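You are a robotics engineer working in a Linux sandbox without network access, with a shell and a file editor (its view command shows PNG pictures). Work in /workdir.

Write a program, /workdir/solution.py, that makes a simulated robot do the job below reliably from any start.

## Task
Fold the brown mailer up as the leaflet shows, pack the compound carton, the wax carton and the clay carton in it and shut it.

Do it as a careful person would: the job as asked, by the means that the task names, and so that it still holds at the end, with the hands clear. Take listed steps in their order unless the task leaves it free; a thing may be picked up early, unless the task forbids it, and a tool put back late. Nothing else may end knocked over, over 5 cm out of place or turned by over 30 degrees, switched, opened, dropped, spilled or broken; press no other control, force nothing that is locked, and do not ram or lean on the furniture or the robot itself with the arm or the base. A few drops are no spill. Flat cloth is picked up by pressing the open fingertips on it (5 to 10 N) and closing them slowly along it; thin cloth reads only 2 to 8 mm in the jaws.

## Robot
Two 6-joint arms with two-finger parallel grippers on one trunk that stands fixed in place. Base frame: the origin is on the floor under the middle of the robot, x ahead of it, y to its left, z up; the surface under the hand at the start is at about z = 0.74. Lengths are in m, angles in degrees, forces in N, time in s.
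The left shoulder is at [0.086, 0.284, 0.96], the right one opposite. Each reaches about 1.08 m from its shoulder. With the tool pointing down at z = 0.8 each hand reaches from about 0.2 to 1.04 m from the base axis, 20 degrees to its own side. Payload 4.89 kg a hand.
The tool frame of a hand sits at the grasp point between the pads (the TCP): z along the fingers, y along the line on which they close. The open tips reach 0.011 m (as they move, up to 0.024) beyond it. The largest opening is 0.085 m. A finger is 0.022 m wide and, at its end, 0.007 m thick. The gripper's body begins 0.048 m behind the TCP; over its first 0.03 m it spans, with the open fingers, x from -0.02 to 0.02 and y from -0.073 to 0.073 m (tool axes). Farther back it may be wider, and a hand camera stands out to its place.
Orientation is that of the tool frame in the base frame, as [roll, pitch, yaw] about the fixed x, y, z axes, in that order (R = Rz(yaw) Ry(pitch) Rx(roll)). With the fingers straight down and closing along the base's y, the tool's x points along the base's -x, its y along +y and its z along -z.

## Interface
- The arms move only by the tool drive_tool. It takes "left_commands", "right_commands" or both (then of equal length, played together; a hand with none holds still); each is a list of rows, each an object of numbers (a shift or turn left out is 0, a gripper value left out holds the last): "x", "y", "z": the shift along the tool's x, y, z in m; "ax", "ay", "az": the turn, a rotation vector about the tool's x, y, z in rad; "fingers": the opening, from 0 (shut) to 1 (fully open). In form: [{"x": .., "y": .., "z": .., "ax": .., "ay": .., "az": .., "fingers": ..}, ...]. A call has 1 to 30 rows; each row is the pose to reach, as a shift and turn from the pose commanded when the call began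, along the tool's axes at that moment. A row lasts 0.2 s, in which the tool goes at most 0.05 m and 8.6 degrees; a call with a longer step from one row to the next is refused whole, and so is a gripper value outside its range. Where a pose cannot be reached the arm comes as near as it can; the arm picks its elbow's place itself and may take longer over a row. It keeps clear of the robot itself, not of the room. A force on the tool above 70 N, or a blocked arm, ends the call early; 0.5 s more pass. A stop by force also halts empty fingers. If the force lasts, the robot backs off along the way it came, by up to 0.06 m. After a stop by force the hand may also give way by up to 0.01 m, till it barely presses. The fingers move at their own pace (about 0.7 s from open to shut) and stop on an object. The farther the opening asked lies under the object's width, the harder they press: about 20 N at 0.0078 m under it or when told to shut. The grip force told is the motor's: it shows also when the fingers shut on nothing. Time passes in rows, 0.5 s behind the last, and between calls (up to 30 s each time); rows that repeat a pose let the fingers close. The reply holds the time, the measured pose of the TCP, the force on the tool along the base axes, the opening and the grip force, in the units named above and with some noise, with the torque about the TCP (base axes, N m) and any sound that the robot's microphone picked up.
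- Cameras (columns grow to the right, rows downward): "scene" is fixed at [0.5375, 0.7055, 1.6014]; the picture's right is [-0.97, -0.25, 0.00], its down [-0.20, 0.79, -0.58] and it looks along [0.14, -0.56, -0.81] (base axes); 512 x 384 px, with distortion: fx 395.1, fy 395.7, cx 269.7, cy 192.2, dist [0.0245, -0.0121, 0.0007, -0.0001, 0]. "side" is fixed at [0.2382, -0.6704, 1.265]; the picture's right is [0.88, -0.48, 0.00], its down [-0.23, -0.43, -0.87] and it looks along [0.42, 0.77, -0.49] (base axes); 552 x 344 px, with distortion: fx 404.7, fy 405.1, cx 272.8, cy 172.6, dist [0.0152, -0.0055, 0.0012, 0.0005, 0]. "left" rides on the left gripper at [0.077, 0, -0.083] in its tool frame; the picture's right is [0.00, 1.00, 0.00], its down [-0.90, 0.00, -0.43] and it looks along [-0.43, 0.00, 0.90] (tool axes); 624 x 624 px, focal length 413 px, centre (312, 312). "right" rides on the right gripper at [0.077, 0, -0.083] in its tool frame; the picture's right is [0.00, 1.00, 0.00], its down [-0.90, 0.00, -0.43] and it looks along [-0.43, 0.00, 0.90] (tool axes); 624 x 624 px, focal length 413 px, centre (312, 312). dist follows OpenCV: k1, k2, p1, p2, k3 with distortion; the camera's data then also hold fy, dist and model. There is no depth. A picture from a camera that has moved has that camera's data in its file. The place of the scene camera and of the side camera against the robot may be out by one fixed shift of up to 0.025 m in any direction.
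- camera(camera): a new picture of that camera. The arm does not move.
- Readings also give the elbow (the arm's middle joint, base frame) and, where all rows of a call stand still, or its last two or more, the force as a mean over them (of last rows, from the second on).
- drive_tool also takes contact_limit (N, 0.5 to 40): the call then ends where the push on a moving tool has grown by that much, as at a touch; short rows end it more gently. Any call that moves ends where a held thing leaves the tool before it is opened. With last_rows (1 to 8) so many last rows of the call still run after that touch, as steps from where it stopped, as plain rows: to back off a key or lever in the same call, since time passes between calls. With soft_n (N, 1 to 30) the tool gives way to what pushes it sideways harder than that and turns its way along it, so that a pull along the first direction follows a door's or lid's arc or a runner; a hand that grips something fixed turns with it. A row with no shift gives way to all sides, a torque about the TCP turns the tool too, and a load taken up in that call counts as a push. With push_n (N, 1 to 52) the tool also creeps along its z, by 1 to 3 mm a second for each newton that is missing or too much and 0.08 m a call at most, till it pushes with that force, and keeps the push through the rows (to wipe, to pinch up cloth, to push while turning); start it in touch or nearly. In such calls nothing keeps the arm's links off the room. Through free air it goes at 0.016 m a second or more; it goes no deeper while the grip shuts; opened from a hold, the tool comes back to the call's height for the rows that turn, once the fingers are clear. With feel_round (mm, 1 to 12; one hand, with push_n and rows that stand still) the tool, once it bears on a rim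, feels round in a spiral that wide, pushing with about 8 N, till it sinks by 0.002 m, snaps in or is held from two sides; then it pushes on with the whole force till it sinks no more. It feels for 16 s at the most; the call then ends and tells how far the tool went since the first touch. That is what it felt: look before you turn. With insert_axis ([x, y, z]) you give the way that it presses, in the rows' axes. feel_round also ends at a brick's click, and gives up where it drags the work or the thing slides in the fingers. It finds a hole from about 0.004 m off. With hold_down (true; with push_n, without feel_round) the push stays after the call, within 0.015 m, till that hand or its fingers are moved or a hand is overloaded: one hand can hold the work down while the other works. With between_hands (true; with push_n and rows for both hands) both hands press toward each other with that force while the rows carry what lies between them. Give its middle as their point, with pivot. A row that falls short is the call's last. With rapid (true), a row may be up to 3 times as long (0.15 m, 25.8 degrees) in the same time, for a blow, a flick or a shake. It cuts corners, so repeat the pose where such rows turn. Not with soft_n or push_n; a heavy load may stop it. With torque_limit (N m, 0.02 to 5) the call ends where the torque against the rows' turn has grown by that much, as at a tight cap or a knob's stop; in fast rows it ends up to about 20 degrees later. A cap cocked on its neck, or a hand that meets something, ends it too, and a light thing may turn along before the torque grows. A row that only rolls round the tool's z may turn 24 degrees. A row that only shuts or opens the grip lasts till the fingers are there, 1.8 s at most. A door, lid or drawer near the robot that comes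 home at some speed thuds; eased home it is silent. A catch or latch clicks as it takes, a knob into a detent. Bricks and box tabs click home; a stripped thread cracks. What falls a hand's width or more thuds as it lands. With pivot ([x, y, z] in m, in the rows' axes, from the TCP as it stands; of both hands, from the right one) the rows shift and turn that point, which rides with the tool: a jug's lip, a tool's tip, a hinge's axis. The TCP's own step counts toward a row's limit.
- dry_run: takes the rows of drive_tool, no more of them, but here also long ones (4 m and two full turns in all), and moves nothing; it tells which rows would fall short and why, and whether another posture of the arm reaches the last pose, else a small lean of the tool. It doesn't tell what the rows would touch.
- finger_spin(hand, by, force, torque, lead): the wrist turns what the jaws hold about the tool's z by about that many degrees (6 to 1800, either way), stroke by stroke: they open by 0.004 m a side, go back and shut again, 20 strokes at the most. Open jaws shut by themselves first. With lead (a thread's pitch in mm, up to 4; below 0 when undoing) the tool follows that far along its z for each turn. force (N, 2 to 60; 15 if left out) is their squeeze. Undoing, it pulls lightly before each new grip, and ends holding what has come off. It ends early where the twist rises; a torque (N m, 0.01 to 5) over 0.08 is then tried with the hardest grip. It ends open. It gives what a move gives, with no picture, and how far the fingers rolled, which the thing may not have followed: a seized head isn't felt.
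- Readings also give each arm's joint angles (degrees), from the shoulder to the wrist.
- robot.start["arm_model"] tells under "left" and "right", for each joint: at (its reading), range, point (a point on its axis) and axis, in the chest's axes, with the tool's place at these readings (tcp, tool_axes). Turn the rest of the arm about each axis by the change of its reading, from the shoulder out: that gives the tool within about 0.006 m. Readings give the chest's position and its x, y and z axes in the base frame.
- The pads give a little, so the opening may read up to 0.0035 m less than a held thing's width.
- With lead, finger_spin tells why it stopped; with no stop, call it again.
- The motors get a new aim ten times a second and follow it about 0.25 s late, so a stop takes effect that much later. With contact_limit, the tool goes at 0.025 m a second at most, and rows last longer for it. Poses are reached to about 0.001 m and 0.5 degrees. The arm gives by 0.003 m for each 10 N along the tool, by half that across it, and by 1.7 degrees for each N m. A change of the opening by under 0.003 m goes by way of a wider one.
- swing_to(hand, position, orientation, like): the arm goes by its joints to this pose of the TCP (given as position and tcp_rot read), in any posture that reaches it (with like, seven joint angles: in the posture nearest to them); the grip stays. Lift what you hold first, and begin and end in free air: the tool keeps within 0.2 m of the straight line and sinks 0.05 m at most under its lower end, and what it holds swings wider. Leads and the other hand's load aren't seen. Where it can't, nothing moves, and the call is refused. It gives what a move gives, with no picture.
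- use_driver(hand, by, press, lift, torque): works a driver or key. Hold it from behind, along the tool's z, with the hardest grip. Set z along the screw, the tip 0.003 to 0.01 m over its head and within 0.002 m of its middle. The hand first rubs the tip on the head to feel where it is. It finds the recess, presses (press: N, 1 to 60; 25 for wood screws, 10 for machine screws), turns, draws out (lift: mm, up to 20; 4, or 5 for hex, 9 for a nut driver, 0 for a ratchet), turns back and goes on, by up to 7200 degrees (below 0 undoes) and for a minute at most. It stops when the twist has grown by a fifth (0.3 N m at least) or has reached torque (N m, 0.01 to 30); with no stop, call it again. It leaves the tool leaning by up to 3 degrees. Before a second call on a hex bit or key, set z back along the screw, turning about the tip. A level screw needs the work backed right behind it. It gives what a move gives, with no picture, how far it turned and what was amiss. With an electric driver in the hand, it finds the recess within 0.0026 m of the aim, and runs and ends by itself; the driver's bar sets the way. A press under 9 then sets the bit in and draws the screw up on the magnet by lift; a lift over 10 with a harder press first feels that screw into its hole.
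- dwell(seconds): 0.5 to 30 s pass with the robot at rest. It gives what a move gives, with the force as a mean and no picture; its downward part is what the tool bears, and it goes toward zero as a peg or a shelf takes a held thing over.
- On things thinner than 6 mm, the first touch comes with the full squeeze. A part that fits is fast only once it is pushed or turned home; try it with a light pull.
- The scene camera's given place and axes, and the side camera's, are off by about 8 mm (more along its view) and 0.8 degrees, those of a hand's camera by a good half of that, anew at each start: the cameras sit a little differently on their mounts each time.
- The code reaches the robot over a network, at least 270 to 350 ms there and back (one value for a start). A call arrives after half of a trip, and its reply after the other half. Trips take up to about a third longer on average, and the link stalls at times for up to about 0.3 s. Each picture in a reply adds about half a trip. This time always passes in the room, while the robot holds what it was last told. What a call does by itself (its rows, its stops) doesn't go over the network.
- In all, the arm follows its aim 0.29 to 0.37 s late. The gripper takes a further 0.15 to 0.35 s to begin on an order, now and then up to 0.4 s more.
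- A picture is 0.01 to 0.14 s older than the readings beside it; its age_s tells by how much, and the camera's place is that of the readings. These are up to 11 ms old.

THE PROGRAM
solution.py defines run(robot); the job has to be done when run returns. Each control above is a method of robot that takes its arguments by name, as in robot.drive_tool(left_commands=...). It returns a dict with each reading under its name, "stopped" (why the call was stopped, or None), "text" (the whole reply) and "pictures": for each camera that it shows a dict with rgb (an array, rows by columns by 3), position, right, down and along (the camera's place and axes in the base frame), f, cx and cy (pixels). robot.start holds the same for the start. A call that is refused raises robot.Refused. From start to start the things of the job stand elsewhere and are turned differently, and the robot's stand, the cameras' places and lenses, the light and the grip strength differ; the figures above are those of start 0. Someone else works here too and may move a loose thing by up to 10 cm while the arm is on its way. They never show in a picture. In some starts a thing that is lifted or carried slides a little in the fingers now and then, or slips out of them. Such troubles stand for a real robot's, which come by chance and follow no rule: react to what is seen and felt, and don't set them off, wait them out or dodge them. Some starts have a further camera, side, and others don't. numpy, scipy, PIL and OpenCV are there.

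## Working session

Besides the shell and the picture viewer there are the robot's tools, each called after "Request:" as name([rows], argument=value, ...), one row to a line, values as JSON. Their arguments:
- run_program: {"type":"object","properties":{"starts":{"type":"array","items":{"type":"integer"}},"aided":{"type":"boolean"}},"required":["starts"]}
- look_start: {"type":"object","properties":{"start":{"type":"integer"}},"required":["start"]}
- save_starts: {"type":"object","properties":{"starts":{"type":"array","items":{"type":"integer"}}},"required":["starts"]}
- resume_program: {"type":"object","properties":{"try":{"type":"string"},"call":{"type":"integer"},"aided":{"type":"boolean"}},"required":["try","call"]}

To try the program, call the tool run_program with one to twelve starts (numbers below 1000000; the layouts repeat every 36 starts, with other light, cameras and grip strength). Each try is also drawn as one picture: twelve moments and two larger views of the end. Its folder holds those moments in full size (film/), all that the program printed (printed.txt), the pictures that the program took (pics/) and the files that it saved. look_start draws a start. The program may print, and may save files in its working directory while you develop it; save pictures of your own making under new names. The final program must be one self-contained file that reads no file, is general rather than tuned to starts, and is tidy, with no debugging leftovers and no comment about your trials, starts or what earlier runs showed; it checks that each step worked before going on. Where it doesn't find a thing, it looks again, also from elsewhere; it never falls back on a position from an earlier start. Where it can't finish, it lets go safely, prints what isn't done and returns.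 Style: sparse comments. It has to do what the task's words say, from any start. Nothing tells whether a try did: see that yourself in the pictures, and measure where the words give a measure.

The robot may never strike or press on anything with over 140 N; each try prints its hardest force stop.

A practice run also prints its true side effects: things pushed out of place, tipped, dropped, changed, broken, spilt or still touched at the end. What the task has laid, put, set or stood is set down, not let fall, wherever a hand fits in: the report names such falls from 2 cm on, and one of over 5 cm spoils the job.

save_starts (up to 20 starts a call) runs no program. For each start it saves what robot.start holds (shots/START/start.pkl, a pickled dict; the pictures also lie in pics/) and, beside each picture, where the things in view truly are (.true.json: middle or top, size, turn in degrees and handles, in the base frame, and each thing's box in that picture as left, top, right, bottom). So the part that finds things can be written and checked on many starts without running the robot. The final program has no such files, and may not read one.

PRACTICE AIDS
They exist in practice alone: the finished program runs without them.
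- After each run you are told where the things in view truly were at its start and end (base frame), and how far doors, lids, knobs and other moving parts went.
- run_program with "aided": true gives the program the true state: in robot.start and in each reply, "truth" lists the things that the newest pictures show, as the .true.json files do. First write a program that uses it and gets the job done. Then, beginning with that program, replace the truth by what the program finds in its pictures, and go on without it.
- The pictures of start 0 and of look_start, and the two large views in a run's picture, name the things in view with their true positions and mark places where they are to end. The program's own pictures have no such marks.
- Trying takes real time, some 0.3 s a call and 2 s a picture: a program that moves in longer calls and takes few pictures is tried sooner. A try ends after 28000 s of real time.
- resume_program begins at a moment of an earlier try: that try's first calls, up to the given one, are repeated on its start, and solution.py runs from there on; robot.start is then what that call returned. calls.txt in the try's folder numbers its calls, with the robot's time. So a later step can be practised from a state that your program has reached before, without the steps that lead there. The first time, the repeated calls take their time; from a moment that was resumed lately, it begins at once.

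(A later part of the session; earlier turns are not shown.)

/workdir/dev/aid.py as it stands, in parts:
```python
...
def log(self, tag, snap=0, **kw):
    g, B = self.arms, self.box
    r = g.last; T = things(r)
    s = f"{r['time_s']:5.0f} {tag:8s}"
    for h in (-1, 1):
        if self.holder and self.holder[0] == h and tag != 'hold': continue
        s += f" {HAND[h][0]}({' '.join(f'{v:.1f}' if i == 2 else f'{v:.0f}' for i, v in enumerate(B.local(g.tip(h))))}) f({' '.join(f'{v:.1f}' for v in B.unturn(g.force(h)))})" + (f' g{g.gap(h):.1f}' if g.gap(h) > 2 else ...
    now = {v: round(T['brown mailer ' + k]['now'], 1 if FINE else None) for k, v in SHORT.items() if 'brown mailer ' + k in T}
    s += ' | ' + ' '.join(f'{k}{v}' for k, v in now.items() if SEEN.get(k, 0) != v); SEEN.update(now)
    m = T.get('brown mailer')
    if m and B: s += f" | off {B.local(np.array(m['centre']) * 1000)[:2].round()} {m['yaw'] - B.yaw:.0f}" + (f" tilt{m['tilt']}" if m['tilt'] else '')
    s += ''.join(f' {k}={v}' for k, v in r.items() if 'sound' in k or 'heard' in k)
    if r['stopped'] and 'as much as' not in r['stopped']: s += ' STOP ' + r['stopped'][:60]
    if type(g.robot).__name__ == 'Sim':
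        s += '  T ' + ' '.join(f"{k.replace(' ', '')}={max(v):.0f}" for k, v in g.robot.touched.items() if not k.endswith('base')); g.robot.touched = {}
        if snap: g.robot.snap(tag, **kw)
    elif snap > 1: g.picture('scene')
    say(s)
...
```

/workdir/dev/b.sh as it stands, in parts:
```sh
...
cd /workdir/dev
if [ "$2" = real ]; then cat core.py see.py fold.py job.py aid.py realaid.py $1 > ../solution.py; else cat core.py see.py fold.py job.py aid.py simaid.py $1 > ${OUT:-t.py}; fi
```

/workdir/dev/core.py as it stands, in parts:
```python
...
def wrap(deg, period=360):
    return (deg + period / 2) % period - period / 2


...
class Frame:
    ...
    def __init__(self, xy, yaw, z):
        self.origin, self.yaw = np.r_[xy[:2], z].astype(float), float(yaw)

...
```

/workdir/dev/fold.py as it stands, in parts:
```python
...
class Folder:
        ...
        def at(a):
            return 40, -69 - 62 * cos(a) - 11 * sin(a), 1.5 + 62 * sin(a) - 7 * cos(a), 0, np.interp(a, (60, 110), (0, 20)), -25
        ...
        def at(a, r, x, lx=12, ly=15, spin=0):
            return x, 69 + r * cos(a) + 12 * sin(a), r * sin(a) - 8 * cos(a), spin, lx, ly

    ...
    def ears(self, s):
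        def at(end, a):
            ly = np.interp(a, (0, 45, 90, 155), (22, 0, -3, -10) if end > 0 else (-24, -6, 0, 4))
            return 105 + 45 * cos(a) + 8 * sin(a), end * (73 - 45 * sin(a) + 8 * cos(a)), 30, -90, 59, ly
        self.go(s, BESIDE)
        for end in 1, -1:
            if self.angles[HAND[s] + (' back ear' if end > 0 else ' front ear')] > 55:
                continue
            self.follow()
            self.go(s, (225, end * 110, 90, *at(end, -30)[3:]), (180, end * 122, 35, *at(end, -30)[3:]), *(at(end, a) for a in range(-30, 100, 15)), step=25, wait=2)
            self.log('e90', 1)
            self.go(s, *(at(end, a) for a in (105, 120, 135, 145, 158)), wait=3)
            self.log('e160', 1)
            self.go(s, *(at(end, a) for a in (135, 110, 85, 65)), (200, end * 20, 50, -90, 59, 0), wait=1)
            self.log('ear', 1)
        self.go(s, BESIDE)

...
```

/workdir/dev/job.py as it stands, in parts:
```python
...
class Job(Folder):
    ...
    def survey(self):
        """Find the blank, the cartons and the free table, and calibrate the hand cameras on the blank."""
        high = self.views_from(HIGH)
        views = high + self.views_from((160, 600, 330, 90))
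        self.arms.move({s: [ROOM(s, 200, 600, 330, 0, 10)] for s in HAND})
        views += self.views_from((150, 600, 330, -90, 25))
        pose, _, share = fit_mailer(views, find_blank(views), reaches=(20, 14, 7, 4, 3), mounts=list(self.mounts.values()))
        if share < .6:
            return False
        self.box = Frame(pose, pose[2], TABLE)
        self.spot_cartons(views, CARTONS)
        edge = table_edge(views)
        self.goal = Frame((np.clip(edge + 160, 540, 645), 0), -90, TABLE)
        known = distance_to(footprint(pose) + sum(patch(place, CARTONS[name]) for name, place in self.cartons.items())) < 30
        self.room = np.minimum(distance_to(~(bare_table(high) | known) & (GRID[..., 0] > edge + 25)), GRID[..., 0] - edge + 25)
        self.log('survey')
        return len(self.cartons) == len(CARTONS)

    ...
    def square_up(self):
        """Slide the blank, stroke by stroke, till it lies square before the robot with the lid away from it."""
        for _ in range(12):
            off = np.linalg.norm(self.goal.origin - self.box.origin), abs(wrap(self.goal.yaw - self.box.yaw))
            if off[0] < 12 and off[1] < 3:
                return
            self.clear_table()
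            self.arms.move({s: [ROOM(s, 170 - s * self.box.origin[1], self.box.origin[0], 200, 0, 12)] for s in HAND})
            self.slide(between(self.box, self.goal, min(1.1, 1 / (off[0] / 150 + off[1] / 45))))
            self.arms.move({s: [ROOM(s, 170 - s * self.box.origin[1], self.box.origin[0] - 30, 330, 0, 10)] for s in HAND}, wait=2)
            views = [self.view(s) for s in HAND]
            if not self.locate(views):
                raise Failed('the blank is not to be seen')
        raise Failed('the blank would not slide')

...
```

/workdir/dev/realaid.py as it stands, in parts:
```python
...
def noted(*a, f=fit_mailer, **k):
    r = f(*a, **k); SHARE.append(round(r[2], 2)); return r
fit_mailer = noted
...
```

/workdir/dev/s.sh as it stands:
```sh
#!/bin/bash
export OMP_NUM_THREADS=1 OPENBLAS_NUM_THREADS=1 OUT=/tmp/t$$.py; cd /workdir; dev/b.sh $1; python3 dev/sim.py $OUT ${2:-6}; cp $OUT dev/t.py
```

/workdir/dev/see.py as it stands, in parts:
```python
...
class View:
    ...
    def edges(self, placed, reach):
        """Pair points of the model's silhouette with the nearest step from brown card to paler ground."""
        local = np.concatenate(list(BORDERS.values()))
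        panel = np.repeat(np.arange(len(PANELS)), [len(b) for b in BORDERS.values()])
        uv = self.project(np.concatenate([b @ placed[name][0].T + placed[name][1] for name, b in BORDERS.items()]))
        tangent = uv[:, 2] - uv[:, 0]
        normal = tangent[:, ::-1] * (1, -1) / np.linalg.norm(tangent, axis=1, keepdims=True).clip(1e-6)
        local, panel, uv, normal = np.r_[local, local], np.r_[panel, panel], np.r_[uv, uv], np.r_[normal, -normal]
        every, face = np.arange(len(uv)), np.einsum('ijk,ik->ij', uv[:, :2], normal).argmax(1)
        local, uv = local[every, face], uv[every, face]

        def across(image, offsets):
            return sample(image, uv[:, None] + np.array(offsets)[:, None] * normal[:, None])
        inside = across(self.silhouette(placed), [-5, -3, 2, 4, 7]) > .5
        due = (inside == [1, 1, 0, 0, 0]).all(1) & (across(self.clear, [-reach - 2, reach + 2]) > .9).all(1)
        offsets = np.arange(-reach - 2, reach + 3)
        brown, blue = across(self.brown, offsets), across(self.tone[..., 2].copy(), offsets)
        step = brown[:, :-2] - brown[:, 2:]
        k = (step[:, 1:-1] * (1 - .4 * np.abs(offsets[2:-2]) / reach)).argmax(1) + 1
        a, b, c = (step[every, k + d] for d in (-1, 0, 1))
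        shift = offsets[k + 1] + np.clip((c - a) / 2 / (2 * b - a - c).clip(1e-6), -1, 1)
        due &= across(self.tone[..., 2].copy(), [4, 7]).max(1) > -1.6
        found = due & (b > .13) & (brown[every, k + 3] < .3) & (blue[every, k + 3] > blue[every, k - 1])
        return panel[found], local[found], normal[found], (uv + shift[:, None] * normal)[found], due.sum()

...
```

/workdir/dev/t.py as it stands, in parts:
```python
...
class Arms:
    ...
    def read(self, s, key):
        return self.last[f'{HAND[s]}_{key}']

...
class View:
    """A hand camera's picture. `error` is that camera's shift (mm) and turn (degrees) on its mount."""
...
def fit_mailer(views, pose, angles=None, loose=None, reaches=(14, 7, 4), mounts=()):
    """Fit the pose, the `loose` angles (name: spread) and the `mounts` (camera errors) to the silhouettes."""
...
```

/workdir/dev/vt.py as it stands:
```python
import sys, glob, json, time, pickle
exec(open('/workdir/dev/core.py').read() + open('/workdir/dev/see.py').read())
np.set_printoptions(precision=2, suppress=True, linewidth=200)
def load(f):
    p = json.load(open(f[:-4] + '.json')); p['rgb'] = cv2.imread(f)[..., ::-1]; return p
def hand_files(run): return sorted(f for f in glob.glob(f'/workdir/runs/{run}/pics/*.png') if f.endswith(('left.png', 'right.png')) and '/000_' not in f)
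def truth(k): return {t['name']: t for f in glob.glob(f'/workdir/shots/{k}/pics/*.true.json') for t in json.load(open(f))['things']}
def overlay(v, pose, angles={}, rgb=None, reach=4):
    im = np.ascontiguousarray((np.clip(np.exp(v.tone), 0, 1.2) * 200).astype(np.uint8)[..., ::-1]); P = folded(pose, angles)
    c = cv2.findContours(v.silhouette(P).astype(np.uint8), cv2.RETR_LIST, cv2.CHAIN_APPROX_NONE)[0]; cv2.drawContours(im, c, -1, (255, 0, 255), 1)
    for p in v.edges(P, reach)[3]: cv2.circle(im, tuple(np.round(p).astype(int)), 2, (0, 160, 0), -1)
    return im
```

Request:
run_program(starts=[0,25,26,29], aided=true)

```text
start 0: the program ran to its end; ended at 225 s after 108 calls; force stops 0; side effects: none; picture: runs/025_start0/film.png
truly, at the start (base frame, m): brown mailer middle [0.684, 0.206, 0.741], turned 179.0 degrees; compound carton middle [0.627, 0.454, 0.749], turned 76.0 degrees; brown mailer inside top [0.684, 0.202, 0.743], turned 179.0 degrees; wax carton middle [0.751, -0.222, 0.748], turned 104.0 degrees; clay carton middle [0.598, -0.316, 0.748], turned 24.0 degrees; brown mailer right front ear middle [0.549, 0.314, 0.741], turned to -0.0 degrees (shut 90.0, open 0.0); brown mailer tuck flap middle [0.679, -0.106, 0.741], turned to -0.0 degrees (shut 90.0, open 0.0); brown mailer right lid wing middle [0.555, -0.004, 0.741], turned to 0.0 degrees (shut 90.0, open 0.0); brown mailer right outer wall middle [0.538, 0.209, 0.741], turned to 0.0 degrees (shut 90.0, open 0.0); brown mailer right wall top middle [0.497, 0.209, 0.741], turned to 0.0 degrees (shut 90.0, open 0.0); brown mailer front wall middle [0.686, 0.313, 0.741], turned to 0.0 degrees (shut 90.0, open 0.0); brown mailer right inner wall middle [0.457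, 0.21, 0.741], turned to 0.0 degrees (shut 90.0, open 0.0); brown mailer lid middle [0.681, -0.005, 0.741], turned to 0.0 degrees (shut 90.0, open 0.0); brown mailer left lid wing middle [0.806, -0.008, 0.741], turned to 0.0 degrees (shut 90.0, open 0.0); brown mailer right back ear middle [0.546, 0.103, 0.741], turned to 0.0 degrees (shut 90.0, open 0.0); brown mailer back wall middle [0.682, 0.1, 0.741], turned to -0.0 degrees (shut 90.0, open 0.0)
truly, at the end (base frame, m): brown mailer middle [0.578, 0.003, 0.741], turned -92.0 degrees; compound carton middle [0.627, 0.454, 0.749], turned 76.0 degrees; brown mailer inside top [0.582, 0.003, 0.743], turned -92.0 degrees; wax carton middle [0.78, -0.266, 0.748], turned 180.0 degrees; clay carton middle [0.597, -0.418, 0.748], turned -1.0 degrees; brown mailer right wall top middle [0.571, -0.184, 0.742], turned to 0.4 degrees (shut 90.0, open 0.0); brown mailer right outer wall middle [0.573, -0.143, 0.741], turned to -0.0 degrees (shut 90.0, open 0.0); brown mailer left wall top middle [0.585, 0.19, 0.742], turned to 0.1 degrees (shut 90.0, open 0.0); brown mailer right inner wall middle [0.57, -0.224, 0.742], turned to -0.0 degrees (shut 90.0, open 0.0); brown mailer left outer wall middle [0.583, 0.149, 0.741], turned to -0.0 degrees (shut 90.0, open 0.0); brown mailer right front ear middle [0.468, -0.13, 0.742], turned to 0.1 degrees (shut 90.0, open 0.0); brown mailer left inner wall middle [0.586, 0.23, 0.742], turned to -0.0 degrees (shut 90.0, open 0.0); brown mailer left front ear middle [0.478, 0.143, 0.742], turned to 0.1 degrees (shut 90.0, open 0.0); brown mailer right back ear middle [0.678, -0.137, 0.742], turned to 0.1 degrees (shut 90.0, open 0.0); brown mailer left back ear middle [0.688, 0.135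, 0.742], turned to 0.1 degrees (shut 90.0, open 0.0); brown mailer front wall middle [0.472, 0.007, 0.742], turned to 0.1 degrees (shut 90.0, open 0.0)
truly, parts that move: brown mailer right front ear turns from 90 (shut) to 0 (open) degrees: -0 at the start, -0 to 0.1 on the way, 0.1 at the end; brown mailer tuck flap turns from 90 (shut) to 0 (open) degrees: -0 at the start, -0 to -0 on the way, 0 at the end; brown mailer right lid wing turns from 90 (shut) to 0 (open) degrees: 0 at the start, 0 to 0.4 on the way, 0.4 at the end; brown mailer right outer wall turns from 90 (shut) to 0 (open) degrees: 0 at the start, 0 to 0 on the way, -0 at the end; brown mailer right wall top turns from 90 (shut) to 0 (open) degrees: 0 at the start, 0 to 0.4 on the way, 0.4 at the end; brown mailer front wall turns from 90 (shut) to 0 (open) degrees: 0 at the start, 0 to 0.1 on the way, 0.1 at the end; brown mailer right inner wall turns from 90 (shut) to 0 (open) degrees: 0 at the start, 0 to 0 on the way, -0 at the end; brown mailer lid turns from 90 (shut) to 0 (open) degrees: 0 at the start, 0 to 0 on the way, 0 at the end
EXC Failed('an arm fell short') [('lay_out', 1047), ('both', 483), ('logged_move', 1243), ('move', 158)]

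start 25: the program ran to its end; ended at 196 s after 94 calls; force stops 0; side effects: none; picture: runs/025_start25/film.png
truly, at the start (base frame, m): brown mailer middle [0.629, -0.203, 0.741], turned 12.0 degrees; compound carton middle [0.525, 0.279, 0.749], turned 79.0 degrees; brown mailer inside top [0.629, -0.199, 0.743], turned 12.0 degrees; wax carton middle [0.528, -0.599, 0.748], turned -177.0 degrees; clay carton middle [0.571, -0.457, 0.748], turned -137.0 degrees; brown mailer lid middle [0.584, 0.003, 0.741], turned to 0.0 degrees (shut 90.0, open 0.0); brown mailer tuck flap middle [0.562, 0.102, 0.741], turned to -0.0 degrees (shut 90.0, open 0.0); brown mailer left lid wing middle [0.461, -0.023, 0.741], turned to 0.0 degrees (shut 90.0, open 0.0); brown mailer back wall middle [0.607, -0.099, 0.741], turned to -0.0 degrees (shut 90.0, open 0.0); brown mailer left front ear middle [0.519, -0.335, 0.741], turned to -0.0 degrees (shut 90.0, open 0.0); brown mailer right lid wing middle [0.707, 0.031, 0.741], turned to 0.0 degrees (shut 90.0, open 0.0); brown mailer left back ear middle [0.474, -0.13, 0.741], turned to 0.0 degrees (shut 90.0, open 0.0); brown mailer right back ear middle [0.74, -0.071, 0.741], turned to 0.0 degrees (shut 90.0, open 0.0); brown mailer front wall middle [0.652, -0.307, 0.741], turned to 0.0 degrees (shut 90.0, open 0.0); brown mailer left outer wall middle [0.487, -0.234, 0.741], turned to 0.0 degrees (shut 90.0, open 0.0); brown mailer left wall top middle [0.447, -0.243, 0.741], turned to 0.0 degrees (shut 90.0, open 0.0)
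truly, at the end (base frame, m): brown mailer middle [0.539, -0.003, 0.742], turned -88.0 degrees; compound carton middle [0.771, 0.277, 0.749], turned 0.0 degrees; brown mailer inside top [0.543, -0.002, 0.743], turned -88.0 degrees; wax carton middle [0.528, -0.599, 0.748], turned -177.0 degrees; clay carton middle [0.571, -0.457, 0.748], turned -137.0 degrees; brown mailer left wall top middle [0.534, 0.184, 0.742], turned to 0.3 degrees (shut 90.0, open 0.0); brown mailer right wall top middle [0.544, -0.189, 0.742], turned to 0.3 degrees (shut 90.0, open 0.0); brown mailer left outer wall middle [0.535, 0.143, 0.741], turned to -0.0 degrees (shut 90.0, open 0.0); brown mailer right outer wall middle [0.543, -0.148, 0.741], turned to -0.0 degrees (shut 90.0, open 0.0); brown mailer left front ear middle [0.43, 0.131, 0.742], turned to 0.2 degrees (shut 90.0, open 0.0); brown mailer left inner wall middle [0.533, 0.225, 0.742], turned to 0.0 degrees (shut 90.0, open 0.0); brown mailer right front ear middle [0.438, -0.142, 0.742], turned to 0.1 degrees (shut 90.0, open 0.0); brown mailer right inner wall middle [0.545, -0.23, 0.742], turned to -0.0 degrees (shut 90.0, open 0.0); brown mailer right back ear middle [0.648, -0.136, 0.742], turned to 0.1 degrees (shut 90.0, open 0.0); brown mailer left back ear middle [0.64, 0.137, 0.742], turned to 0.1 degrees (shut 90.0, open 0.0); brown mailer front wall middle [0.433, -0.006, 0.742], turned to 0.1 degrees (shut 90.0, open 0.0)
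truly, parts that move: brown mailer lid turns from 90 (shut) to 0 (open) degrees: 0 at the start, 0 to 0 on the way, 0 at the end; brown mailer tuck flap turns from 90 (shut) to 0 (open) degrees: -0 at the start, -0 to -0 on the way, 0 at the end; brown mailer left lid wing turns from 90 (shut) to 0 (open) degrees: 0 at the start, 0 to 0.6 on the way, 0.6 at the end; brown mailer back wall turns from 90 (shut) to 0 (open) degrees: -0 at the start, -0 to -0 on the way, 0 at the end; brown mailer left front ear turns from 90 (shut) to 0 (open) degrees: -0 at the start, -0 to 0.2 on the way, 0.2 at the end; brown mailer right lid wing turns from 90 (shut) to 0 (open) degrees: 0 at the start, 0 to 0.8 on the way, 0.8 at the end; brown mailer left back ear turns from 90 (shut) to 0 (open) degrees: 0 at the start, -0.1 to 0.8 on the way, 0.1 at the end; brown mailer right back ear turns from 90 (shut) to 0 (open) degrees: 0 at the start, 0 to 0.1 on the way, 0.1 at the end
goal [540.   0. -90.] box [539.6  -3.2 -88.2] 195.4

start 26: the program ran to its end; ended at 193 s after 90 calls; force stops 0; side effects: none; picture: runs/025_start26/film.png
truly, at the start (base frame, m): brown mailer middle [0.72, 0.121, 0.741], turned -42.0 degrees; compound carton middle [0.611, 0.509, 0.749], turned -151.0 degrees; brown mailer inside top [0.723, 0.124, 0.743], turned -42.0 degrees; wax carton middle [0.52, -0.278, 0.748], turned 33.0 degrees; clay carton middle [0.517, -0.054, 0.748], turned 127.0 degrees; brown mailer left back ear middle [0.69, 0.29, 0.741], turned to 0.0 degrees (shut 90.0, open 0.0); brown mailer left inner wall middle [0.552, 0.273, 0.741], turned to 0.0 degrees (shut 90.0, open 0.0); brown mailer left wall top middle [0.582, 0.246, 0.741],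 turned to 0.0 degrees (shut 90.0, open 0.0); brown mailer right front ear middle [0.75, -0.049, 0.741], turned to -0.0 degrees (shut 90.0, open 0.0); brown mailer left outer wall middle [0.612, 0.219, 0.741], turned to 0.0 degrees (shut 90.0, open 0.0); brown mailer left lid wing middle [0.77, 0.362, 0.741], turned to 0.0 degrees (shut 90.0, open 0.0); brown mailer front wall middle [0.649, 0.042, 0.741], turned to 0.0 degrees (shut 90.0, open 0.0); brown mailer back wall middle [0.792, 0.199, 0.741], turned to -0.0 degrees (shut 90.0, open 0.0); brown mailer left front ear middle [0.549, 0.134, 0.741], turned to -0.0 degrees (shut 90.0, open 0.0); brown mailer lid middle [0.862, 0.277, 0.741], turned to 0.0 degrees (shut 90.0, open 0.0); brown mailer right outer wall middle [0.828, 0.022, 0.741], turned to 0.0 degrees (shut 90.0, open 0.0)
truly, at the end (base frame, m): brown mailer middle [0.577, -0.001, 0.742], turned -89.0 degrees; compound carton middle [0.611, 0.509, 0.749], turned -151.0 degrees; brown mailer inside top [0.581, 0.0, 0.743], turned -89.0 degrees; wax carton middle [0.522, -0.422, 0.748], turned 0.0 degrees; clay carton middle [0.788, -0.254, 0.748], turned -180.0 degrees; brown mailer right wall top middle [0.58, -0.187, 0.742], turned to 0.2 degrees (shut 90.0, open 0.0); brown mailer left wall top middle [0.574, 0.186, 0.742], turned to 0.2 degrees (shut 90.0, open 0.0); brown mailer right outer wall middle [0.58, -0.146, 0.741], turned to -0.0 degrees (shut 90.0, open 0.0); brown mailer left outer wall middle [0.575, 0.145, 0.741], turned to -0.0 degrees (shut 90.0, open 0.0); brown mailer right inner wall middle [0.581, -0.228, 0.742], turned to -0.0 degrees (shut 90.0, open 0.0); brown mailer left inner wall middle [0.574, 0.227, 0.742],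 turned to 0.0 degrees (shut 90.0, open 0.0); brown mailer right front ear middle [0.474, -0.139, 0.742], turned to 0.0 degrees (shut 90.0, open 0.0); brown mailer left front ear middle [0.47, 0.134, 0.742], turned to 0.0 degrees (shut 90.0, open 0.0); brown mailer right back ear middle [0.685, -0.135, 0.742], turned to 0.0 degrees (shut 90.0, open 0.0); brown mailer left back ear middle [0.681, 0.137, 0.742], turned to 0.0 degrees (shut 90.0, open 0.0); brown mailer front wall middle [0.471, -0.002, 0.742], turned to 0.0 degrees (shut 90.0, open 0.0)
truly, parts that move: brown mailer left back ear turns from 90 (shut) to 0 (open) degrees: 0 at the start, 0 to 0.8 on the way, 0 at the end; brown mailer left inner wall turns from 90 (shut) to 0 (open) degrees: 0 at the start, 0 to 0 on the way, 0 at the end; brown mailer left wall top turns from 90 (shut) to 0 (open) degrees: 0 at the start, 0 to 0.2 on the way, 0.2 at the end; brown mailer right front ear turns from 90 (shut) to 0 (open) degrees: -0 at the start, -0 to -0 on the way, 0 at the end; brown mailer left outer wall turns from 90 (shut) to 0 (open) degrees: 0 at the start, 0 to 0.1 on the way, -0 at the end; brown mailer left lid wing turns from 90 (shut) to 0 (open) degrees: 0 at the start, 0 to 0.2 on the way, 0.1 at the end; brown mailer front wall turns from 90 (shut) to 0 (open) degrees: 0 at the start, 0 to 0 on the way, 0 at the end; brown mailer back wall turns from 90 (shut) to 0 (open) degrees: -0 at the start, -0 to -0 on the way, 0 at the end
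EXC Failed('an arm fell short') [('lay_out', 1047), ('both', 483), ('logged_move', 1243), ('move', 158)]

start 29: the program ran to its end; ended at 176 s after 90 calls; force stops 0; side effects: none; picture: runs/025_start29/film.png
truly, at the start (base frame, m): brown mailer middle [0.761, -0.182, 0.741], turned -123.0 degrees; compound carton middle [0.758, 0.112, 0.749], turned -125.0 degrees; brown mailer inside top [0.764, -0.184, 0.743], turned -123.0 degrees; wax carton middle [0.729, -0.515, 0.748], turned 98.0 degrees; clay carton middle [0.893, -0.515, 0.748], turned 176.0 degrees; brown mailer left front ear middle [0.747, -0.01, 0.741], turned to -0.0 degrees (shut 90.0, open 0.0); brown mailer right inner wall middle [0.637, -0.372, 0.741], turned to 0.0 degrees (shut 90.0, open 0.0); brown mailer front wall middle [0.672, -0.124, 0.741], turned to 0.0 degrees (shut 90.0, open 0.0); brown mailer right wall top middle [0.659, -0.339, 0.741], turned to 0.0 degrees (shut 90.0, open 0.0); brown mailer right outer wall middle [0.681, -0.304, 0.741], turned to 0.0 degrees (shut 90.0, open 0.0); brown mailer left outer wall middle [0.841, -0.06, 0.741], turned to 0.0 degrees (shut 90.0, open 0.0); brown mailer left wall top middle [0.863, -0.026, 0.741], turned to 0.0 degrees (shut 90.0, open 0.0); brown mailer left inner wall middle [0.885, 0.008, 0.741], turned to 0.0 degrees (shut 90.0, open 0.0); brown mailer right front ear middle [0.598, -0.239, 0.741], turned to -0.0 degrees (shut 90.0, open 0.0); brown mailer right back ear middle [0.775, -0.354, 0.741], turned to 0.0 degrees (shut 90.0, open 0.0); brown mailer left back ear middle [0.924, -0.125, 0.741], turned to 0.0 degrees (shut 90.0, open 0.0)
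truly, at the end (base frame, m): brown mailer middle [0.649, -0.001, 0.742], turned -90.0 degrees; compound carton middle [0.876, 0.243, 0.749], turned -180.0 degrees; brown mailer inside top [0.653, -0.001, 0.743], turned -90.0 degrees; wax carton middle [0.729, -0.515, 0.748], turned 98.0 degrees; clay carton middle [0.893, -0.515, 0.748], turned 176.0 degrees; brown mailer right wall top middle [0.649, -0.188, 0.742], turned to 0.5 degrees (shut 90.0, open 0.0); brown mailer right outer wall middle [0.649, -0.147, 0.741], turned to -0.0 degrees (shut 90.0, open 0.0); brown mailer left wall top middle [0.649, 0.186, 0.742], turned to 0.5 degrees (shut 90.0, open 0.0); brown mailer left outer wall middle [0.649, 0.145, 0.741], turned to -0.0 degrees (shut 90.0, open 0.0); brown mailer right inner wall middle [0.649, -0.228, 0.742], turned to -0.0 degrees (shut 90.0, open 0.0); brown mailer right front ear middle [0.544, -0.137, 0.742], turned to 0.0 degrees (shut 90.0, open 0.0); brown mailer left inner wall middle [0.649, 0.226, 0.742], turned to -0.0 degrees (shut 90.0, open 0.0); brown mailer left front ear middle [0.543, 0.135, 0.742], turned to 0.0 degrees (shut 90.0, open 0.0); brown mailer right back ear middle [0.754, -0.137, 0.742], turned to 0.0 degrees (shut 90.0, open 0.0); brown mailer left back ear middle [0.754, 0.135, 0.742], turned to 0.0 degrees (shut 90.0, open 0.0); brown mailer front wall middle [0.542, -0.001, 0.742], turned to 0.0 degrees (shut 90.0, open 0.0)
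truly, parts that move: brown mailer left front ear turns from 90 (shut) to 0 (open) degrees: -0 at the start, -0 to -0 on the way, 0 at the end; brown mailer right inner wall turns from 90 (shut) to 0 (open) degrees: 0 at the start, 0 to 0 on the way, -0 at the end; brown mailer front wall turns from 90 (shut) to 0 (open) degrees: 0 at the start, 0 to 0.1 on the way, 0 at the end; brown mailer right wall top turns from 90 (shut) to 0 (open) degrees: 0 at the start, 0 to 0.5 on the way, 0.5 at the end; brown mailer right outer wall turns from 90 (shut) to 0 (open) degrees: 0 at the start, 0 to 0 on the way, -0 at the end; brown mailer left outer wall turns from 90 (shut) to 0 (open) degrees: 0 at the start, 0 to 0 on the way, -0 at the end; brown mailer left wall top turns from 90 (shut) to 0 (open) degrees: 0 at the start, 0 to 0.5 on the way, 0.5 at the end; brown mailer left inner wall turns from 90 (shut) to 0 (open) degrees: 0 at the start, 0 to 0 on the way, -0 at the end
EXC Failed('an arm fell short') [('lay_out', 1047), ('both', 483), ('logged_move', 1243), ('move', 158)]
```

```bash
cd /workdir; for k in 0 25 29; do grep -v 'pressed\|carton \|grasp' runs/025_start$k/log.txt | cut -c1-210; echo; done; ls runs/025_start0 runs/025_start0/pics | head -20; tail -n 3 runs/025_start0/calls.txt | cut -c1-400
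```

```text
   16 SPOT [0, 1, 2, 3, 4, 5] compound [625.9 455.1  76.8] err [-1.1  1.1  0.8] wax [ 749.8 -222.   104.1] err [-1.2 -0.   0.1] clay [ 598.3 -314.8   24.7] err [0.3 1.2 0.7]
   16 survey   |  | off [-1.  1.] -0
   24 SPOT [6] wax [ 751.  -220.7  104.2] err [-0.   1.3  0.2]
   31 park wax [ 780. -266.] spare 10 r(-75 427 5.1) f(-0.2 -0.2 0.2) g49.9 |  | off [-1.  1.] -0
   40 set      r(-105 471 4.8) f(0.1 -0.6 0.8) g49.9 |  | off [-1.  1.] -0
   49 SPOT [7] clay [ 596.5 -316.2   24.7] err [-1.5 -0.2  0.7]
   56 park clay [ 596. -418.] spare 10 r(78 524 4.7) f(0.0 0.4 0.0) g45.0 |  | off [-1.  1.] -0
   64 set      r(77 625 4.3) f(-0.0 0.2 0.6) g45.0 |  | off [-1.  1.] -0
   85 slid     l(-28 -98 3.9) f(-3.7 -2.7 11.2) r(26 147 3.9) f(4.4 -2.9 12.2) |  | off [-12. -12.] -370
   90 LOOK [8, 9] [np.float64(0.98)] 0.1s prior [ 8.5 14.4  9.6] err [ 1.7 -0.3  0.3]  
  107 slid     l(-62 -85 3.8) f(-5.3 1.2 10.7) r(57 135 3.9) f(-0.6 -2.3 12.6) |  | off [-22.  -3.] -370
  111 LOOK [10, 11] [np.float64(0.97)] 0.0s prior [20.2  6.5  9.6] err [ 1.3 -1.   0.2]  
  130 slid     l(-88 -64 3.8) f(-4.2 3.1 11.0) r(86 116 4.0) f(1.8 -0.2 11.9) |  | off [-41.  15.] -373
  134 LOOK [12, 13] [np.float64(0.93)] 0.1s prior [42.5 -4.8 13.4] err [ 1.  -0.8 -0.1]  
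  152 slid     l(-106 -42 3.8) f(-3.7 3.2 9.6) r(104 95 3.9) f(1.8 -0.6 11.1) |  | off [-36.  25.] -374
  157 LOOK [14, 15] [np.float64(0.93)] 0.1s prior [ 40.7 -14.   14.2] err [ 0.1 -1.  -0.4]  
  174 slid     l(-118 -18 3.8) f(-4.2 4.4 12.1) r(117 72 3.9) f(2.4 -0.9 10.6) |  | off [-26.  15.] -371
  178 LOOK [16, 17] [np.float64(0.93)] 0.1s prior [28.1 -9.1 11. ] err [ 0.1 -1.  -0.3]  
  194 slid     l(-125 9 4.0) f(-3.2 4.7 10.3) r(124 44 3.7) f(-0.6 -1.6 13.9) |  | off [-18.  13.] -368
  199 LOOK [18, 19] [np.float64(0.95)] 0.1s prior [19.  -9.   7.9] err [-0.  -0.8 -0.2]  
  212 slid     l(-126 22 3.6) f(-3.1 4.9 11.4) r(123 31 3.7) f(-1.8 -1.2 11.0) |  | off [-4.  5.] -363
  217 LOOK [20, 21] [np.float64(0.94)] 0.1s prior [ 4.5 -3.8  2.6] err [ 0.2 -1.3  0.1]  

   16 SPOT [0, 1, 2, 3, 4, 5] compound [525.8 278.8  79. ] err [ 0.8 -0.2  0. ] wax [ 531.2 -600.2    2.8] err [ 3.2 -1.2 -0.2] clay [ 574.8 -457.9   42.8] err [ 3.8 -0.9 -0.2]
   16 survey   |  | off [-2.  1.] -1
   24 SPOT [6] compound [525.1 279.5  78.8] err [ 0.1  0.5 -0.2]
   31 park compound [768. 278.] spare 10 l(0 492 4.8) f(-0.1 0.1 0.0) g35.9 |  | off [-2.  1.] -1
   40 set      l(239 439 4.8) f(-0.2 -0.4 0.5) g35.9 r(-136 -98 299.6) f(0.2 0.7 0.6) |  | off [-2.  1.] -1
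   61 slid     l(-3 147 3.8) f(-5.0 -6.1 14.1) r(4 -100 3.8) f(1.3 0.3 10.5) | rW1 | off [ 10. -16.] 11
   66 LOOK [7, 8] [np.float64(0.98)] 0.1s prior [ -6.6  17.4 -10.7] err [-0.2 -0.6  0.2]  
   83 slid     l(-38 143 3.8) f(-2.7 -6.3 12.4) r(40 -95 3.7) f(3.7 0.8 12.0) |  | off [11. -8.] 10
   87 LOOK [9, 10] [np.float64(0.99)] 0.1s prior [-9.6  9.  -8.8] err [ 0.2 -0.3  0.4]  
  104 slid     l(-71 128 3.7) f(-1.4 -0.1 10.7) r(75 -78 3.7) f(5.7 2.6 11.9) | lbe1 lW1 | off [28.  7.] 10
  109 LOOK [11, 12] [np.float64(0.95)] 0.1s prior [-27.8  -2.6 -10.2] err [ 0.7 -0.   0.3]  
  127 slid     l(-98 104 3.9) f(-2.6 0.2 10.4) r(100 -50 3.8) f(4.7 4.0 11.2) | lbe0 | off [32. 20.] 15
  132 LOOK [13, 14] [np.float64(0.94)] 0.1s prior [-36.4 -11.1 -14.6] err [ 0.1 -0.1 -0.3]  
  150 slid     l(-112 80 3.8) f(-1.3 -1.4 14.8) r(115 -25 3.9) f(4.9 4.1 11.7) |  | off [27. 18.] 12
  154 LOOK [15, 16] [np.float64(0.94)] 0.1s prior [-28.8 -12.5 -12. ] err [ 0.5 -0.1  0. ]  
  170 slid     l(-124 47 3.9) f(-0.2 -1.4 11.9) r(124 6 4.1) f(3.9 4.6 10.1) |  | off [18.  9.] 9
  175 LOOK [17, 18] [np.float64(0.98)] 0.1s prior [-17.7  -5.6  -8.3] err [1.  0.9 0.6]  
  188 slid     l(-124 30 3.5) f(3.1 -2.8 14.6) r(126 22 3.7) f(3.4 4.1 10.0) |  | off [4. 1.] 3
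  193 LOOK [19, 20] [np.float64(0.97)] 0.1s prior [-4.4 -0.7 -2.7] err [ 0.2  0.6 -0.2]  

   15 SPOT [0, 1, 2, 3, 4, 5] compound [758.5 110.6  54.9] err [ 0.5 -1.4 -0.1] wax [ 729.7 -515.7   97.6] err [ 0.7 -0.7 -0.4] clay [ 894.6 -516.4   -3.9] err [ 1.6 -1.4  0.1]
   15 survey   |  | off [-0. -1.] -360
   24 SPOT [6] compound [756.6 110.3  55.1] err [-1.4 -1.7  0.1]
   31 park compound [872. 242.] spare 10 l(-244 -165 5.6) f(-0.2 0.2 0.2) g35.8 |  | off [-0. -1.] -360
   34 set      l(-243 -164 30.0) f(0.0 0.4 0.0) |  | off [-0. -1.] -360 STOP stopped in row 1 (left hand): the held thing left the tool; 
   41 SPOT [7] compound [755.1 109.3  54.6] err [-1.9 -0.7  0.6]
   48 park compound [872. 242.] spare 10 l(-240 -166 3.3) f(-0.0 -0.1 0.4) g36.0 |  | off [-0. -1.] -360
      stop stopped in row 2 (left hand): the held thing left the tool; the commanded pose is now the 
   53 set      l(-242 -166 20.7) f(-0.2 -0.5 1.4) |  | off [-0. -1.] -360
   61 SPOT [8] compound [754.7 111.2  54.4] err [-1.3 -0.8  0.4]
   68 park compound [872. 242.] spare 10 l(-242 -165 3.4) f(-0.3 0.1 -0.1) g36.0 |  | off [-0. -1.] -360
   76 set      l(-419 -137 3.9) f(-0.4 -0.3 -0.5) g36.0 |  | off [-0. -1.] -360
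  100 slid     l(-114 -26 3.8) f(2.4 4.5 8.6) r(112 80 4.0) f(0.9 1.0 11.8) |  | off [15. 34.] -364
  105 LOOK [9, 10] [np.float64(0.76)] 0.1s prior [-13.  -34.6   4.1] err [ 1.3  0.2 -0.1]  
  124 slid     l(-119 -4 3.6) f(3.8 2.5 11.5) r(121 57 3.9) f(0.6 1.2 10.6) |  | off [21. 25.] -364
  129 LOOK [11, 12] [np.float64(0.72)] 0.1s prior [-19.4 -25.3   3.9] err [ 0.3  0.1 -0.2]  
  146 slid     l(-122 17 3.6) f(4.4 4.0 10.7) r(124 38 4.1) f(0.9 -0.2 11.1) |  | off [23. 19.] -364
  150 LOOK [13, 14] [np.float64(0.65)] 0.1s prior [-20.5 -19.2   4.1] err [ 1.4 -0.7  0.5]  
  164 slid     l(-124 25 3.3) f(3.0 3.7 12.9) r(127 30 3.5) f(5.0 1.1 11.0) |  | off [4. 7.] -360
  168 LOOK [15, 16] [np.float64(0.61)] 0.1s prior [-2.6 -5.7  0.2] err [ 1.1 -1.7  0. ]  

runs/025_start0:
calls.txt
film
film.png
log.txt
looks.pkl
pics
printed.txt
solution.py

runs/025_start0/pics:
000_left.json
000_left.png
000_right.json
000_right.png
000_scene.json
000_scene.png
000_side.json
000_side.png
002_right.json
106 217.8 s camera
107 223.6 s drive_tool
108 224.8 s drive_tool
```

```bash
cd /workdir/dev; grep -B2 -A2 'out of reach' /tmp/a.txt | cut -c1-160; cat > v6.py <<'E'
exec(open('/workdir/dev/vt.py').read())
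def looks(run):
    F = hand_files(run); R = pickle.load(open(f'/workdir/runs/{run}/looks.pkl', 'rb'))
    for r in R: r['views'] = lambda r=r: [View(load(F[n]), r['mounts'][s]) for n, s in zip(r['n'], r['side'])]
    return R
if __name__ == '__main__':
    run = sys.argv[1]; R = looks(run); ims = []
    for k in map(int, sys.argv[2:]):
        r = R[k]; V = r['views'](); p, a, sh = fit_mailer(V, r.get('true', r['pose']), r.get('true_angles', r['angles']), r['slack'])
        print(k, r['n'], sh, p - r.get('true', r['pose']))
        ims += [overlay(v, p, a) for v in V]
    ims += [ims[0] * 0] * (-len(ims) % min(len(ims), 4))
    cv2.imwrite('/workdir/dev/m2.png', np.vstack([np.hstack([cv2.resize(i, (480, 480), interpolation=cv2.INTER_AREA) for i in ims[k:k + 4]]) for k in range(0, len(ims), 4)]))
E
python3 v6.py 025_start29 0 3
```

```text
  262 e160     l(-67 48 30.1) f(-1.0 -1.1 0.6) | B69 lbe149 | off [0. 0.] 0  T l:leftbackear=2 l*:leftbackear=2
  263 ear      l(-200 20 49.9) f(0.0 0.0 -0.0) | lbe85 | off [0. 0.] 0  T l*:leftbackear=0 l:leftbackear=1
      !! 264.5 left out of reach 0.012 q=[-36.  16.   0. 164. 162.  28.  47.]
  268 e90      l(-113 -28 30.0) f(-1.3 -0.4 0.1) | F92 lfe88 rfe85 | off [-0.  0.] 0  T l*:leftfrontear=2 l:leftfrontear=2
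  270 e160     l(-67 -48 30.2) f(-1.0 1.3 0.4) | F71 lfe150 | off [-0.  0.] 0  T l:leftfrontear=2 l*:leftfrontear=2
0 [9, 10] 0.7589285714285714 [-0.29 -1.25 -0.12]
3 [15, 16] 0.6205882352941177 [-1.75 -1.06  0.04]
```

View /workdir/dev/m2.png

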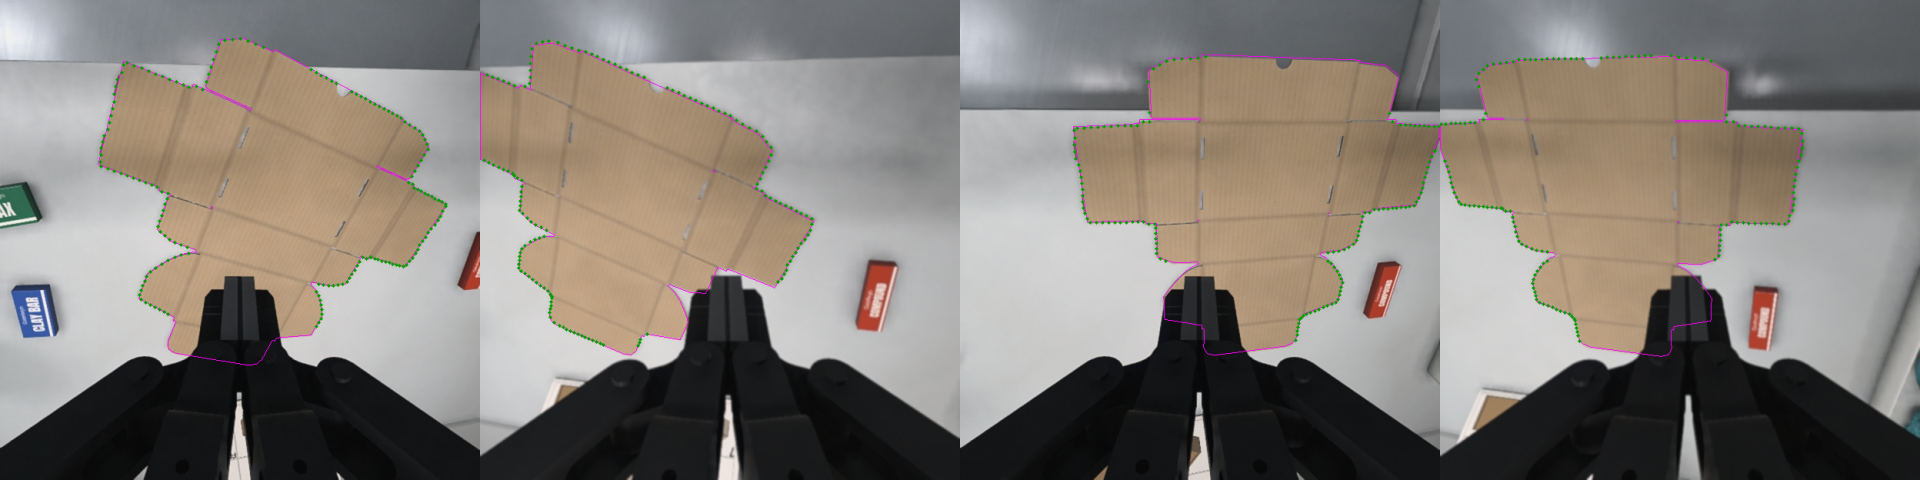

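```bash
cd /workdir/dev; cat > ed.py <<'E'
def rep(f, a, b, n=1):
    f = '/workdir/dev/' + f; s = open(f).read()
    assert s.count(a) == n, (f, a, s.count(a)); open(f, 'w').write(s.replace(a, b))
E
python3 - <<'E'
from ed import rep
rep('see.py', "(blue[every, k + 3] > blue[every, k - 1])", "(blue[every, k + 3] > -1.6)")
rep('core.py', "np.r_[xy[:2], z].astype(float), float(yaw)", "np.r_[xy[:2], z].astype(float), wrap(yaw + 90) - 90")
rep('fold.py', "(225, end * 110, 90, *at(end, -30)[3:])", "(225, end * 110, 90, -90, 59, end * 10)")
rep('job.py', "min(1.1, 1 /", "min(1.25, 1 /")
rep('job.py', "edge + 160, 540, 645", "edge + 160, 545, 645")
rep('simaid.py', "edge + 160, 540, 645", "edge + 160, 545, 645")
rep('realaid.py', "SHARE.append(round(r[2], 2))", "SHARE.append(round(float(r[2]), 2))")
rep('aid.py', "{m['yaw'] - B.yaw:.0f}", "{wrap(m['yaw'] - B.yaw):.0f}")
E
cat >> simaid.py <<'E'
def sim_close(self, f=Job.close):
    self.arms.robot.m.opt.noslip_iterations = 5; f(self)
Job.close = sim_close
E
python3 v6.py 025_start29 0 3
(MU_CARD=0.4 EDGE=0.37 timeout 560 ./s.sh nil.py 18 > /tmp/a.txt 2>&1 & MU_CARD=0.4 EDGE=0.56 timeout 560 ./s.sh nil.py 29 > /tmp/b.txt 2>&1; wait); for f in /tmp/a.txt /tmp/b.txt; do grep '!!' $f | cut -c1-150; tail -n 14 $f | cut -c1-180; done
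```

```text
0 [9, 10] 0.7820895522388059 [-0.25 -1.28 -0.12]
3 [15, 16] 0.6902654867256637 [-0.56 -0.89 -0.01]
      !! 336.0 right hand body geom 1 touches right wall top 2.9N
      !! 358.4 left hand body geom 1 touches left wall top 2.2N
  499 w160     l(-60 63 127.8) f(-1.5 0.7 -0.6) g18.0 | B88 Lid2 lW161 | off [0. 0.] 1  T l:leftlidwing=4 r:rightwalltop=10 l:lid=4
  503 wing     | B87 Lid0 lW93 | off [0. 0.] 1  T l:lid=2 l:leftlidwing=3 r:rightwalltop=10
  511 grip     l(-10 69 242.8) f(-1.0 5.6 4.9) | B89 Lid1 Tk-1 rW92 | off [0. 1.] 0  T r:rightwalltop=10 l:tuckflap=15
  515 bent     l(-11 81 213.3) f(-2.0 -1.7 2.1) g2.3 | B85 Lid-7 Tk89 rT84 | off [-2. -1.] 1  T l:tuckflap=24 r:rightwalltop=14
  517 tuck     | B91 Lid0 Tk47 | off [-5. -6.] 3 tilt1  T l:tuckflap=18 r:rightwalltop=14
  538 l40      l(0 -13 165.5) f(0.1 -1.9 3.5) g71.1 r(200 -20 139.9) f(0.0 0.0 0.0) | Lid39 Tk78 lT85 lW92 | off [0. 0.] 0  T r:rightwalltop=14 l:tuckflap=2
  541 fence    l(0 -13 165.5) f(0.1 -1.8 3.3) g71.1 r(-0 82 55.0) f(0.0 0.0 0.0) |  | off [0. 0.] 0  T l:tuckflap=2
  544 l55      l(0 -25 133.3) f(-0.2 -4.1 3.3) g47.6 r(-0 83 55.2) f(0.1 1.8 0.3) | Lid52 Tk112 | off [0. 3.] 0  T l:tuckflap=3 r*:lid=1 r*:backwall=2
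  546 l70      l(0 -39 101.0) f(0.3 -3.3 1.6) g50.1 r(-0 83 55.2) f(0.1 2.2 0.4) | Lid70 Tk106 rW93 | off [0. 3.] 0  T l:tuckflap=2 r*:backwall=2
  548 l73      l(-0 -57 116.3) f(-0.1 1.6 2.4) g70.9 r(-0 82 55.0) f(0.0 0.0 0.0) | Tk100 | off [0. 1.] 0  T l:tuckflap=2 r*:backwall=2 l:lid=2
  551 l91      l(0 -63 82.6) f(-1.2 -0.5 7.3) g70.8 r(-0 82 55.0) f(0.0 0.0 0.0) | Lid91 Tk88 rT85 lI90 rI90 lW95 rW95 | off [0. 1.] 0  T l:lid=4
  556 shut     l(-0 -63 140.2) f(0.0 0.0 -0.0) g70.3 |  | off [0. 1.] 0  T l:lid=4
Not done: shutting (the finger found nothing to touch).
robot 566s, real 68s, calls 314, fmax 53
      !! 123.8 right out of reach 0.120 q=[ 10.  87.   0.   2.  82.  90. -79.]
      !! 185.0 right out of reach 0.019 q=[  -6.   81.    0.    2.   72.   51. -104.]
      !! 402.4 right hand body geom 1 touches right wall top 2.8N
      !! 424.8 left hand body geom 1 touches left wall top 7.4N
  572 w160     l(-59 63 127.8) f(-1.4 0.7 -0.7) g18.0 | B88 Lid2 lW160 | off [ 1. -0.] 0  T l:leftlidwing=4 r:rightwalltop=10 l:lid=4
  575 wing     | B87 Lid0 lW93 | off [ 1. -0.] 1  T l:lid=2 l:leftlidwing=2 r:rightwalltop=10
  584 grip     l(-10 70 242.7) f(-1.7 -5.2 5.3) | B89 Lid1 lW92 | off [0. 0.] 0  T r:rightwalltop=10 l:tuckflap=14
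  587 bent     l(-12 82 214.8) f(-6.5 -0.2 11.0) g2.3 | B85 Lid-6 Tk88 rT84 | off [-5. -5.] 2 tilt1  T l:tuckflap=31 r:rightwalltop=17
  590 tuck     | B91 Lid0 Tk46 | off [ -9. -11.] 5 tilt3  T l:tuckflap=18 r:rightwalltop=16
  611 l40      l(0 -13 165.4) f(0.1 -1.9 3.4) g71.1 r(200 -20 140.0) f(0.0 0.0 0.0) | F86 Lid39 Tk77 | off [0. 0.] 0  T r:rightwalltop=15 l:tuckflap=2
  614 fence    l(0 -13 165.4) f(0.1 -1.7 3.3) g71.1 r(-0 82 55.1) f(0.0 0.0 0.0) |  | off [0. 1.] 0  T l:tuckflap=2
  616 l55      l(0 -25 133.2) f(-0.1 -4.0 3.3) g47.5 r(-0 83 55.2) f(0.0 1.7 0.3) | Lid52 Tk112 | off [-0.  3.] 0  T l:tuckflap=3 r*:lid=1 r*:backwall=2
  619 l70      l(0 -39 100.9) f(0.3 -3.2 1.6) g50.1 r(-0 83 55.2) f(0.1 2.1 0.4) | Lid70 Tk106 | off [-0.  3.] 0  T l:tuckflap=2 r*:backwall=2
  621 l73      l(0 -57 116.2) f(-0.1 1.7 2.4) g70.9 r(-0 82 55.1) f(0.0 0.0 0.0) | F85 Tk100 | off [0. 1.] 0  T l:tuckflap=2 r*:backwall=2 l:lid=2
  624 l91      l(0 -63 82.6) f(-1.2 -0.5 7.6) g70.8 r(-0 82 55.1) f(0.0 0.0 0.0) | Lid91 Tk88 rT85 lI90 rI90 lW95 rW95 | off [0. 1.] 0  T l:lid=4
  628 shut     l(-0 -63 140.1) f(-0.2 -0.4 -0.2) g70.3 |  | off [0. 1.] 0  T l:lid=4
Not done: shutting (the finger found nothing to touch).
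robot 639s, real 81s, calls 344, fmax 56
```

```bash
cd /workdir/dev; grep -B3 -A3 'out of reach' /tmp/b.txt | cut -c1-160
```

```text
  105 f155     r(40 -19 36.4) f(0.4 -5.3 6.7) | F148 lfe-6 rfe-6 | off [-0.  2.] 0  T r:frontwall=9
  107 done     r(50 -120 70.0) f(0.0 0.0 -0.0) | F84 lfe0 rfe0 | off [-0.  2.] 0  T r:frontwall=8
  120 hold     l(-10 -8 3.5) f(1.1 2.4 49.6) g85.1 | F83 | off [-0. -1.] 0  T 
      !! 123.8 right out of reach 0.120 q=[ 10.  87.   0.   2.  82.  90. -79.]
  129 edge     r(98 292 0.7) f(6.0 0.9 0.1) |  | off [-1.  0.] 1  T r:tuckflap=4
  131 lift22   r(95 276 83.8) f(6.1 0.7 -1.2) | B16 Lid9 | off [-2.  0.] 1  T r:tuckflap=4
  133 lift44   r(94 230 155.2) f(6.8 1.0 -1.1) | B38 Lid10 | off [-2.  0.] 2  T r:tuckflap=4 r*:tuckflap=0
--
  163 b156     r(-30 15 33.4) f(0.0 0.0 -0.0) |  | off [-6.  3.] 6  T l:leftinnerwall=11
  168 done     |  | off [-6.  3.] 6  T l:leftinnerwall=11
  182 hold     l(-10 -8 3.5) f(1.2 2.3 49.6) g85.1 | F80 lT0 lI0 | off [-0.  0.] 0  T l:leftinnerwall=11
      !! 185.0 right out of reach 0.019 q=[  -6.   81.    0.    2.   72.   51. -104.]
  189 b100     | B91 Lid6 Tk1 | off [0. 0.] 0  T r*:tuckflap=3
  192 rest     r(83 276 109.1) f(-0.1 0.2 0.1) | B38 Lid-1 Tk0 | off [0. 0.] 0  T r*:tuckflap=2
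  202 hold     l(-225 0 4.0) f(1.4 1.4 44.8) g75.1 r(83 276 109.1) f(0.0 0.0 -0.0) | F79 lT-1 lI1 | off [0. 0.] 0  T l:leftinnerwall=11
```

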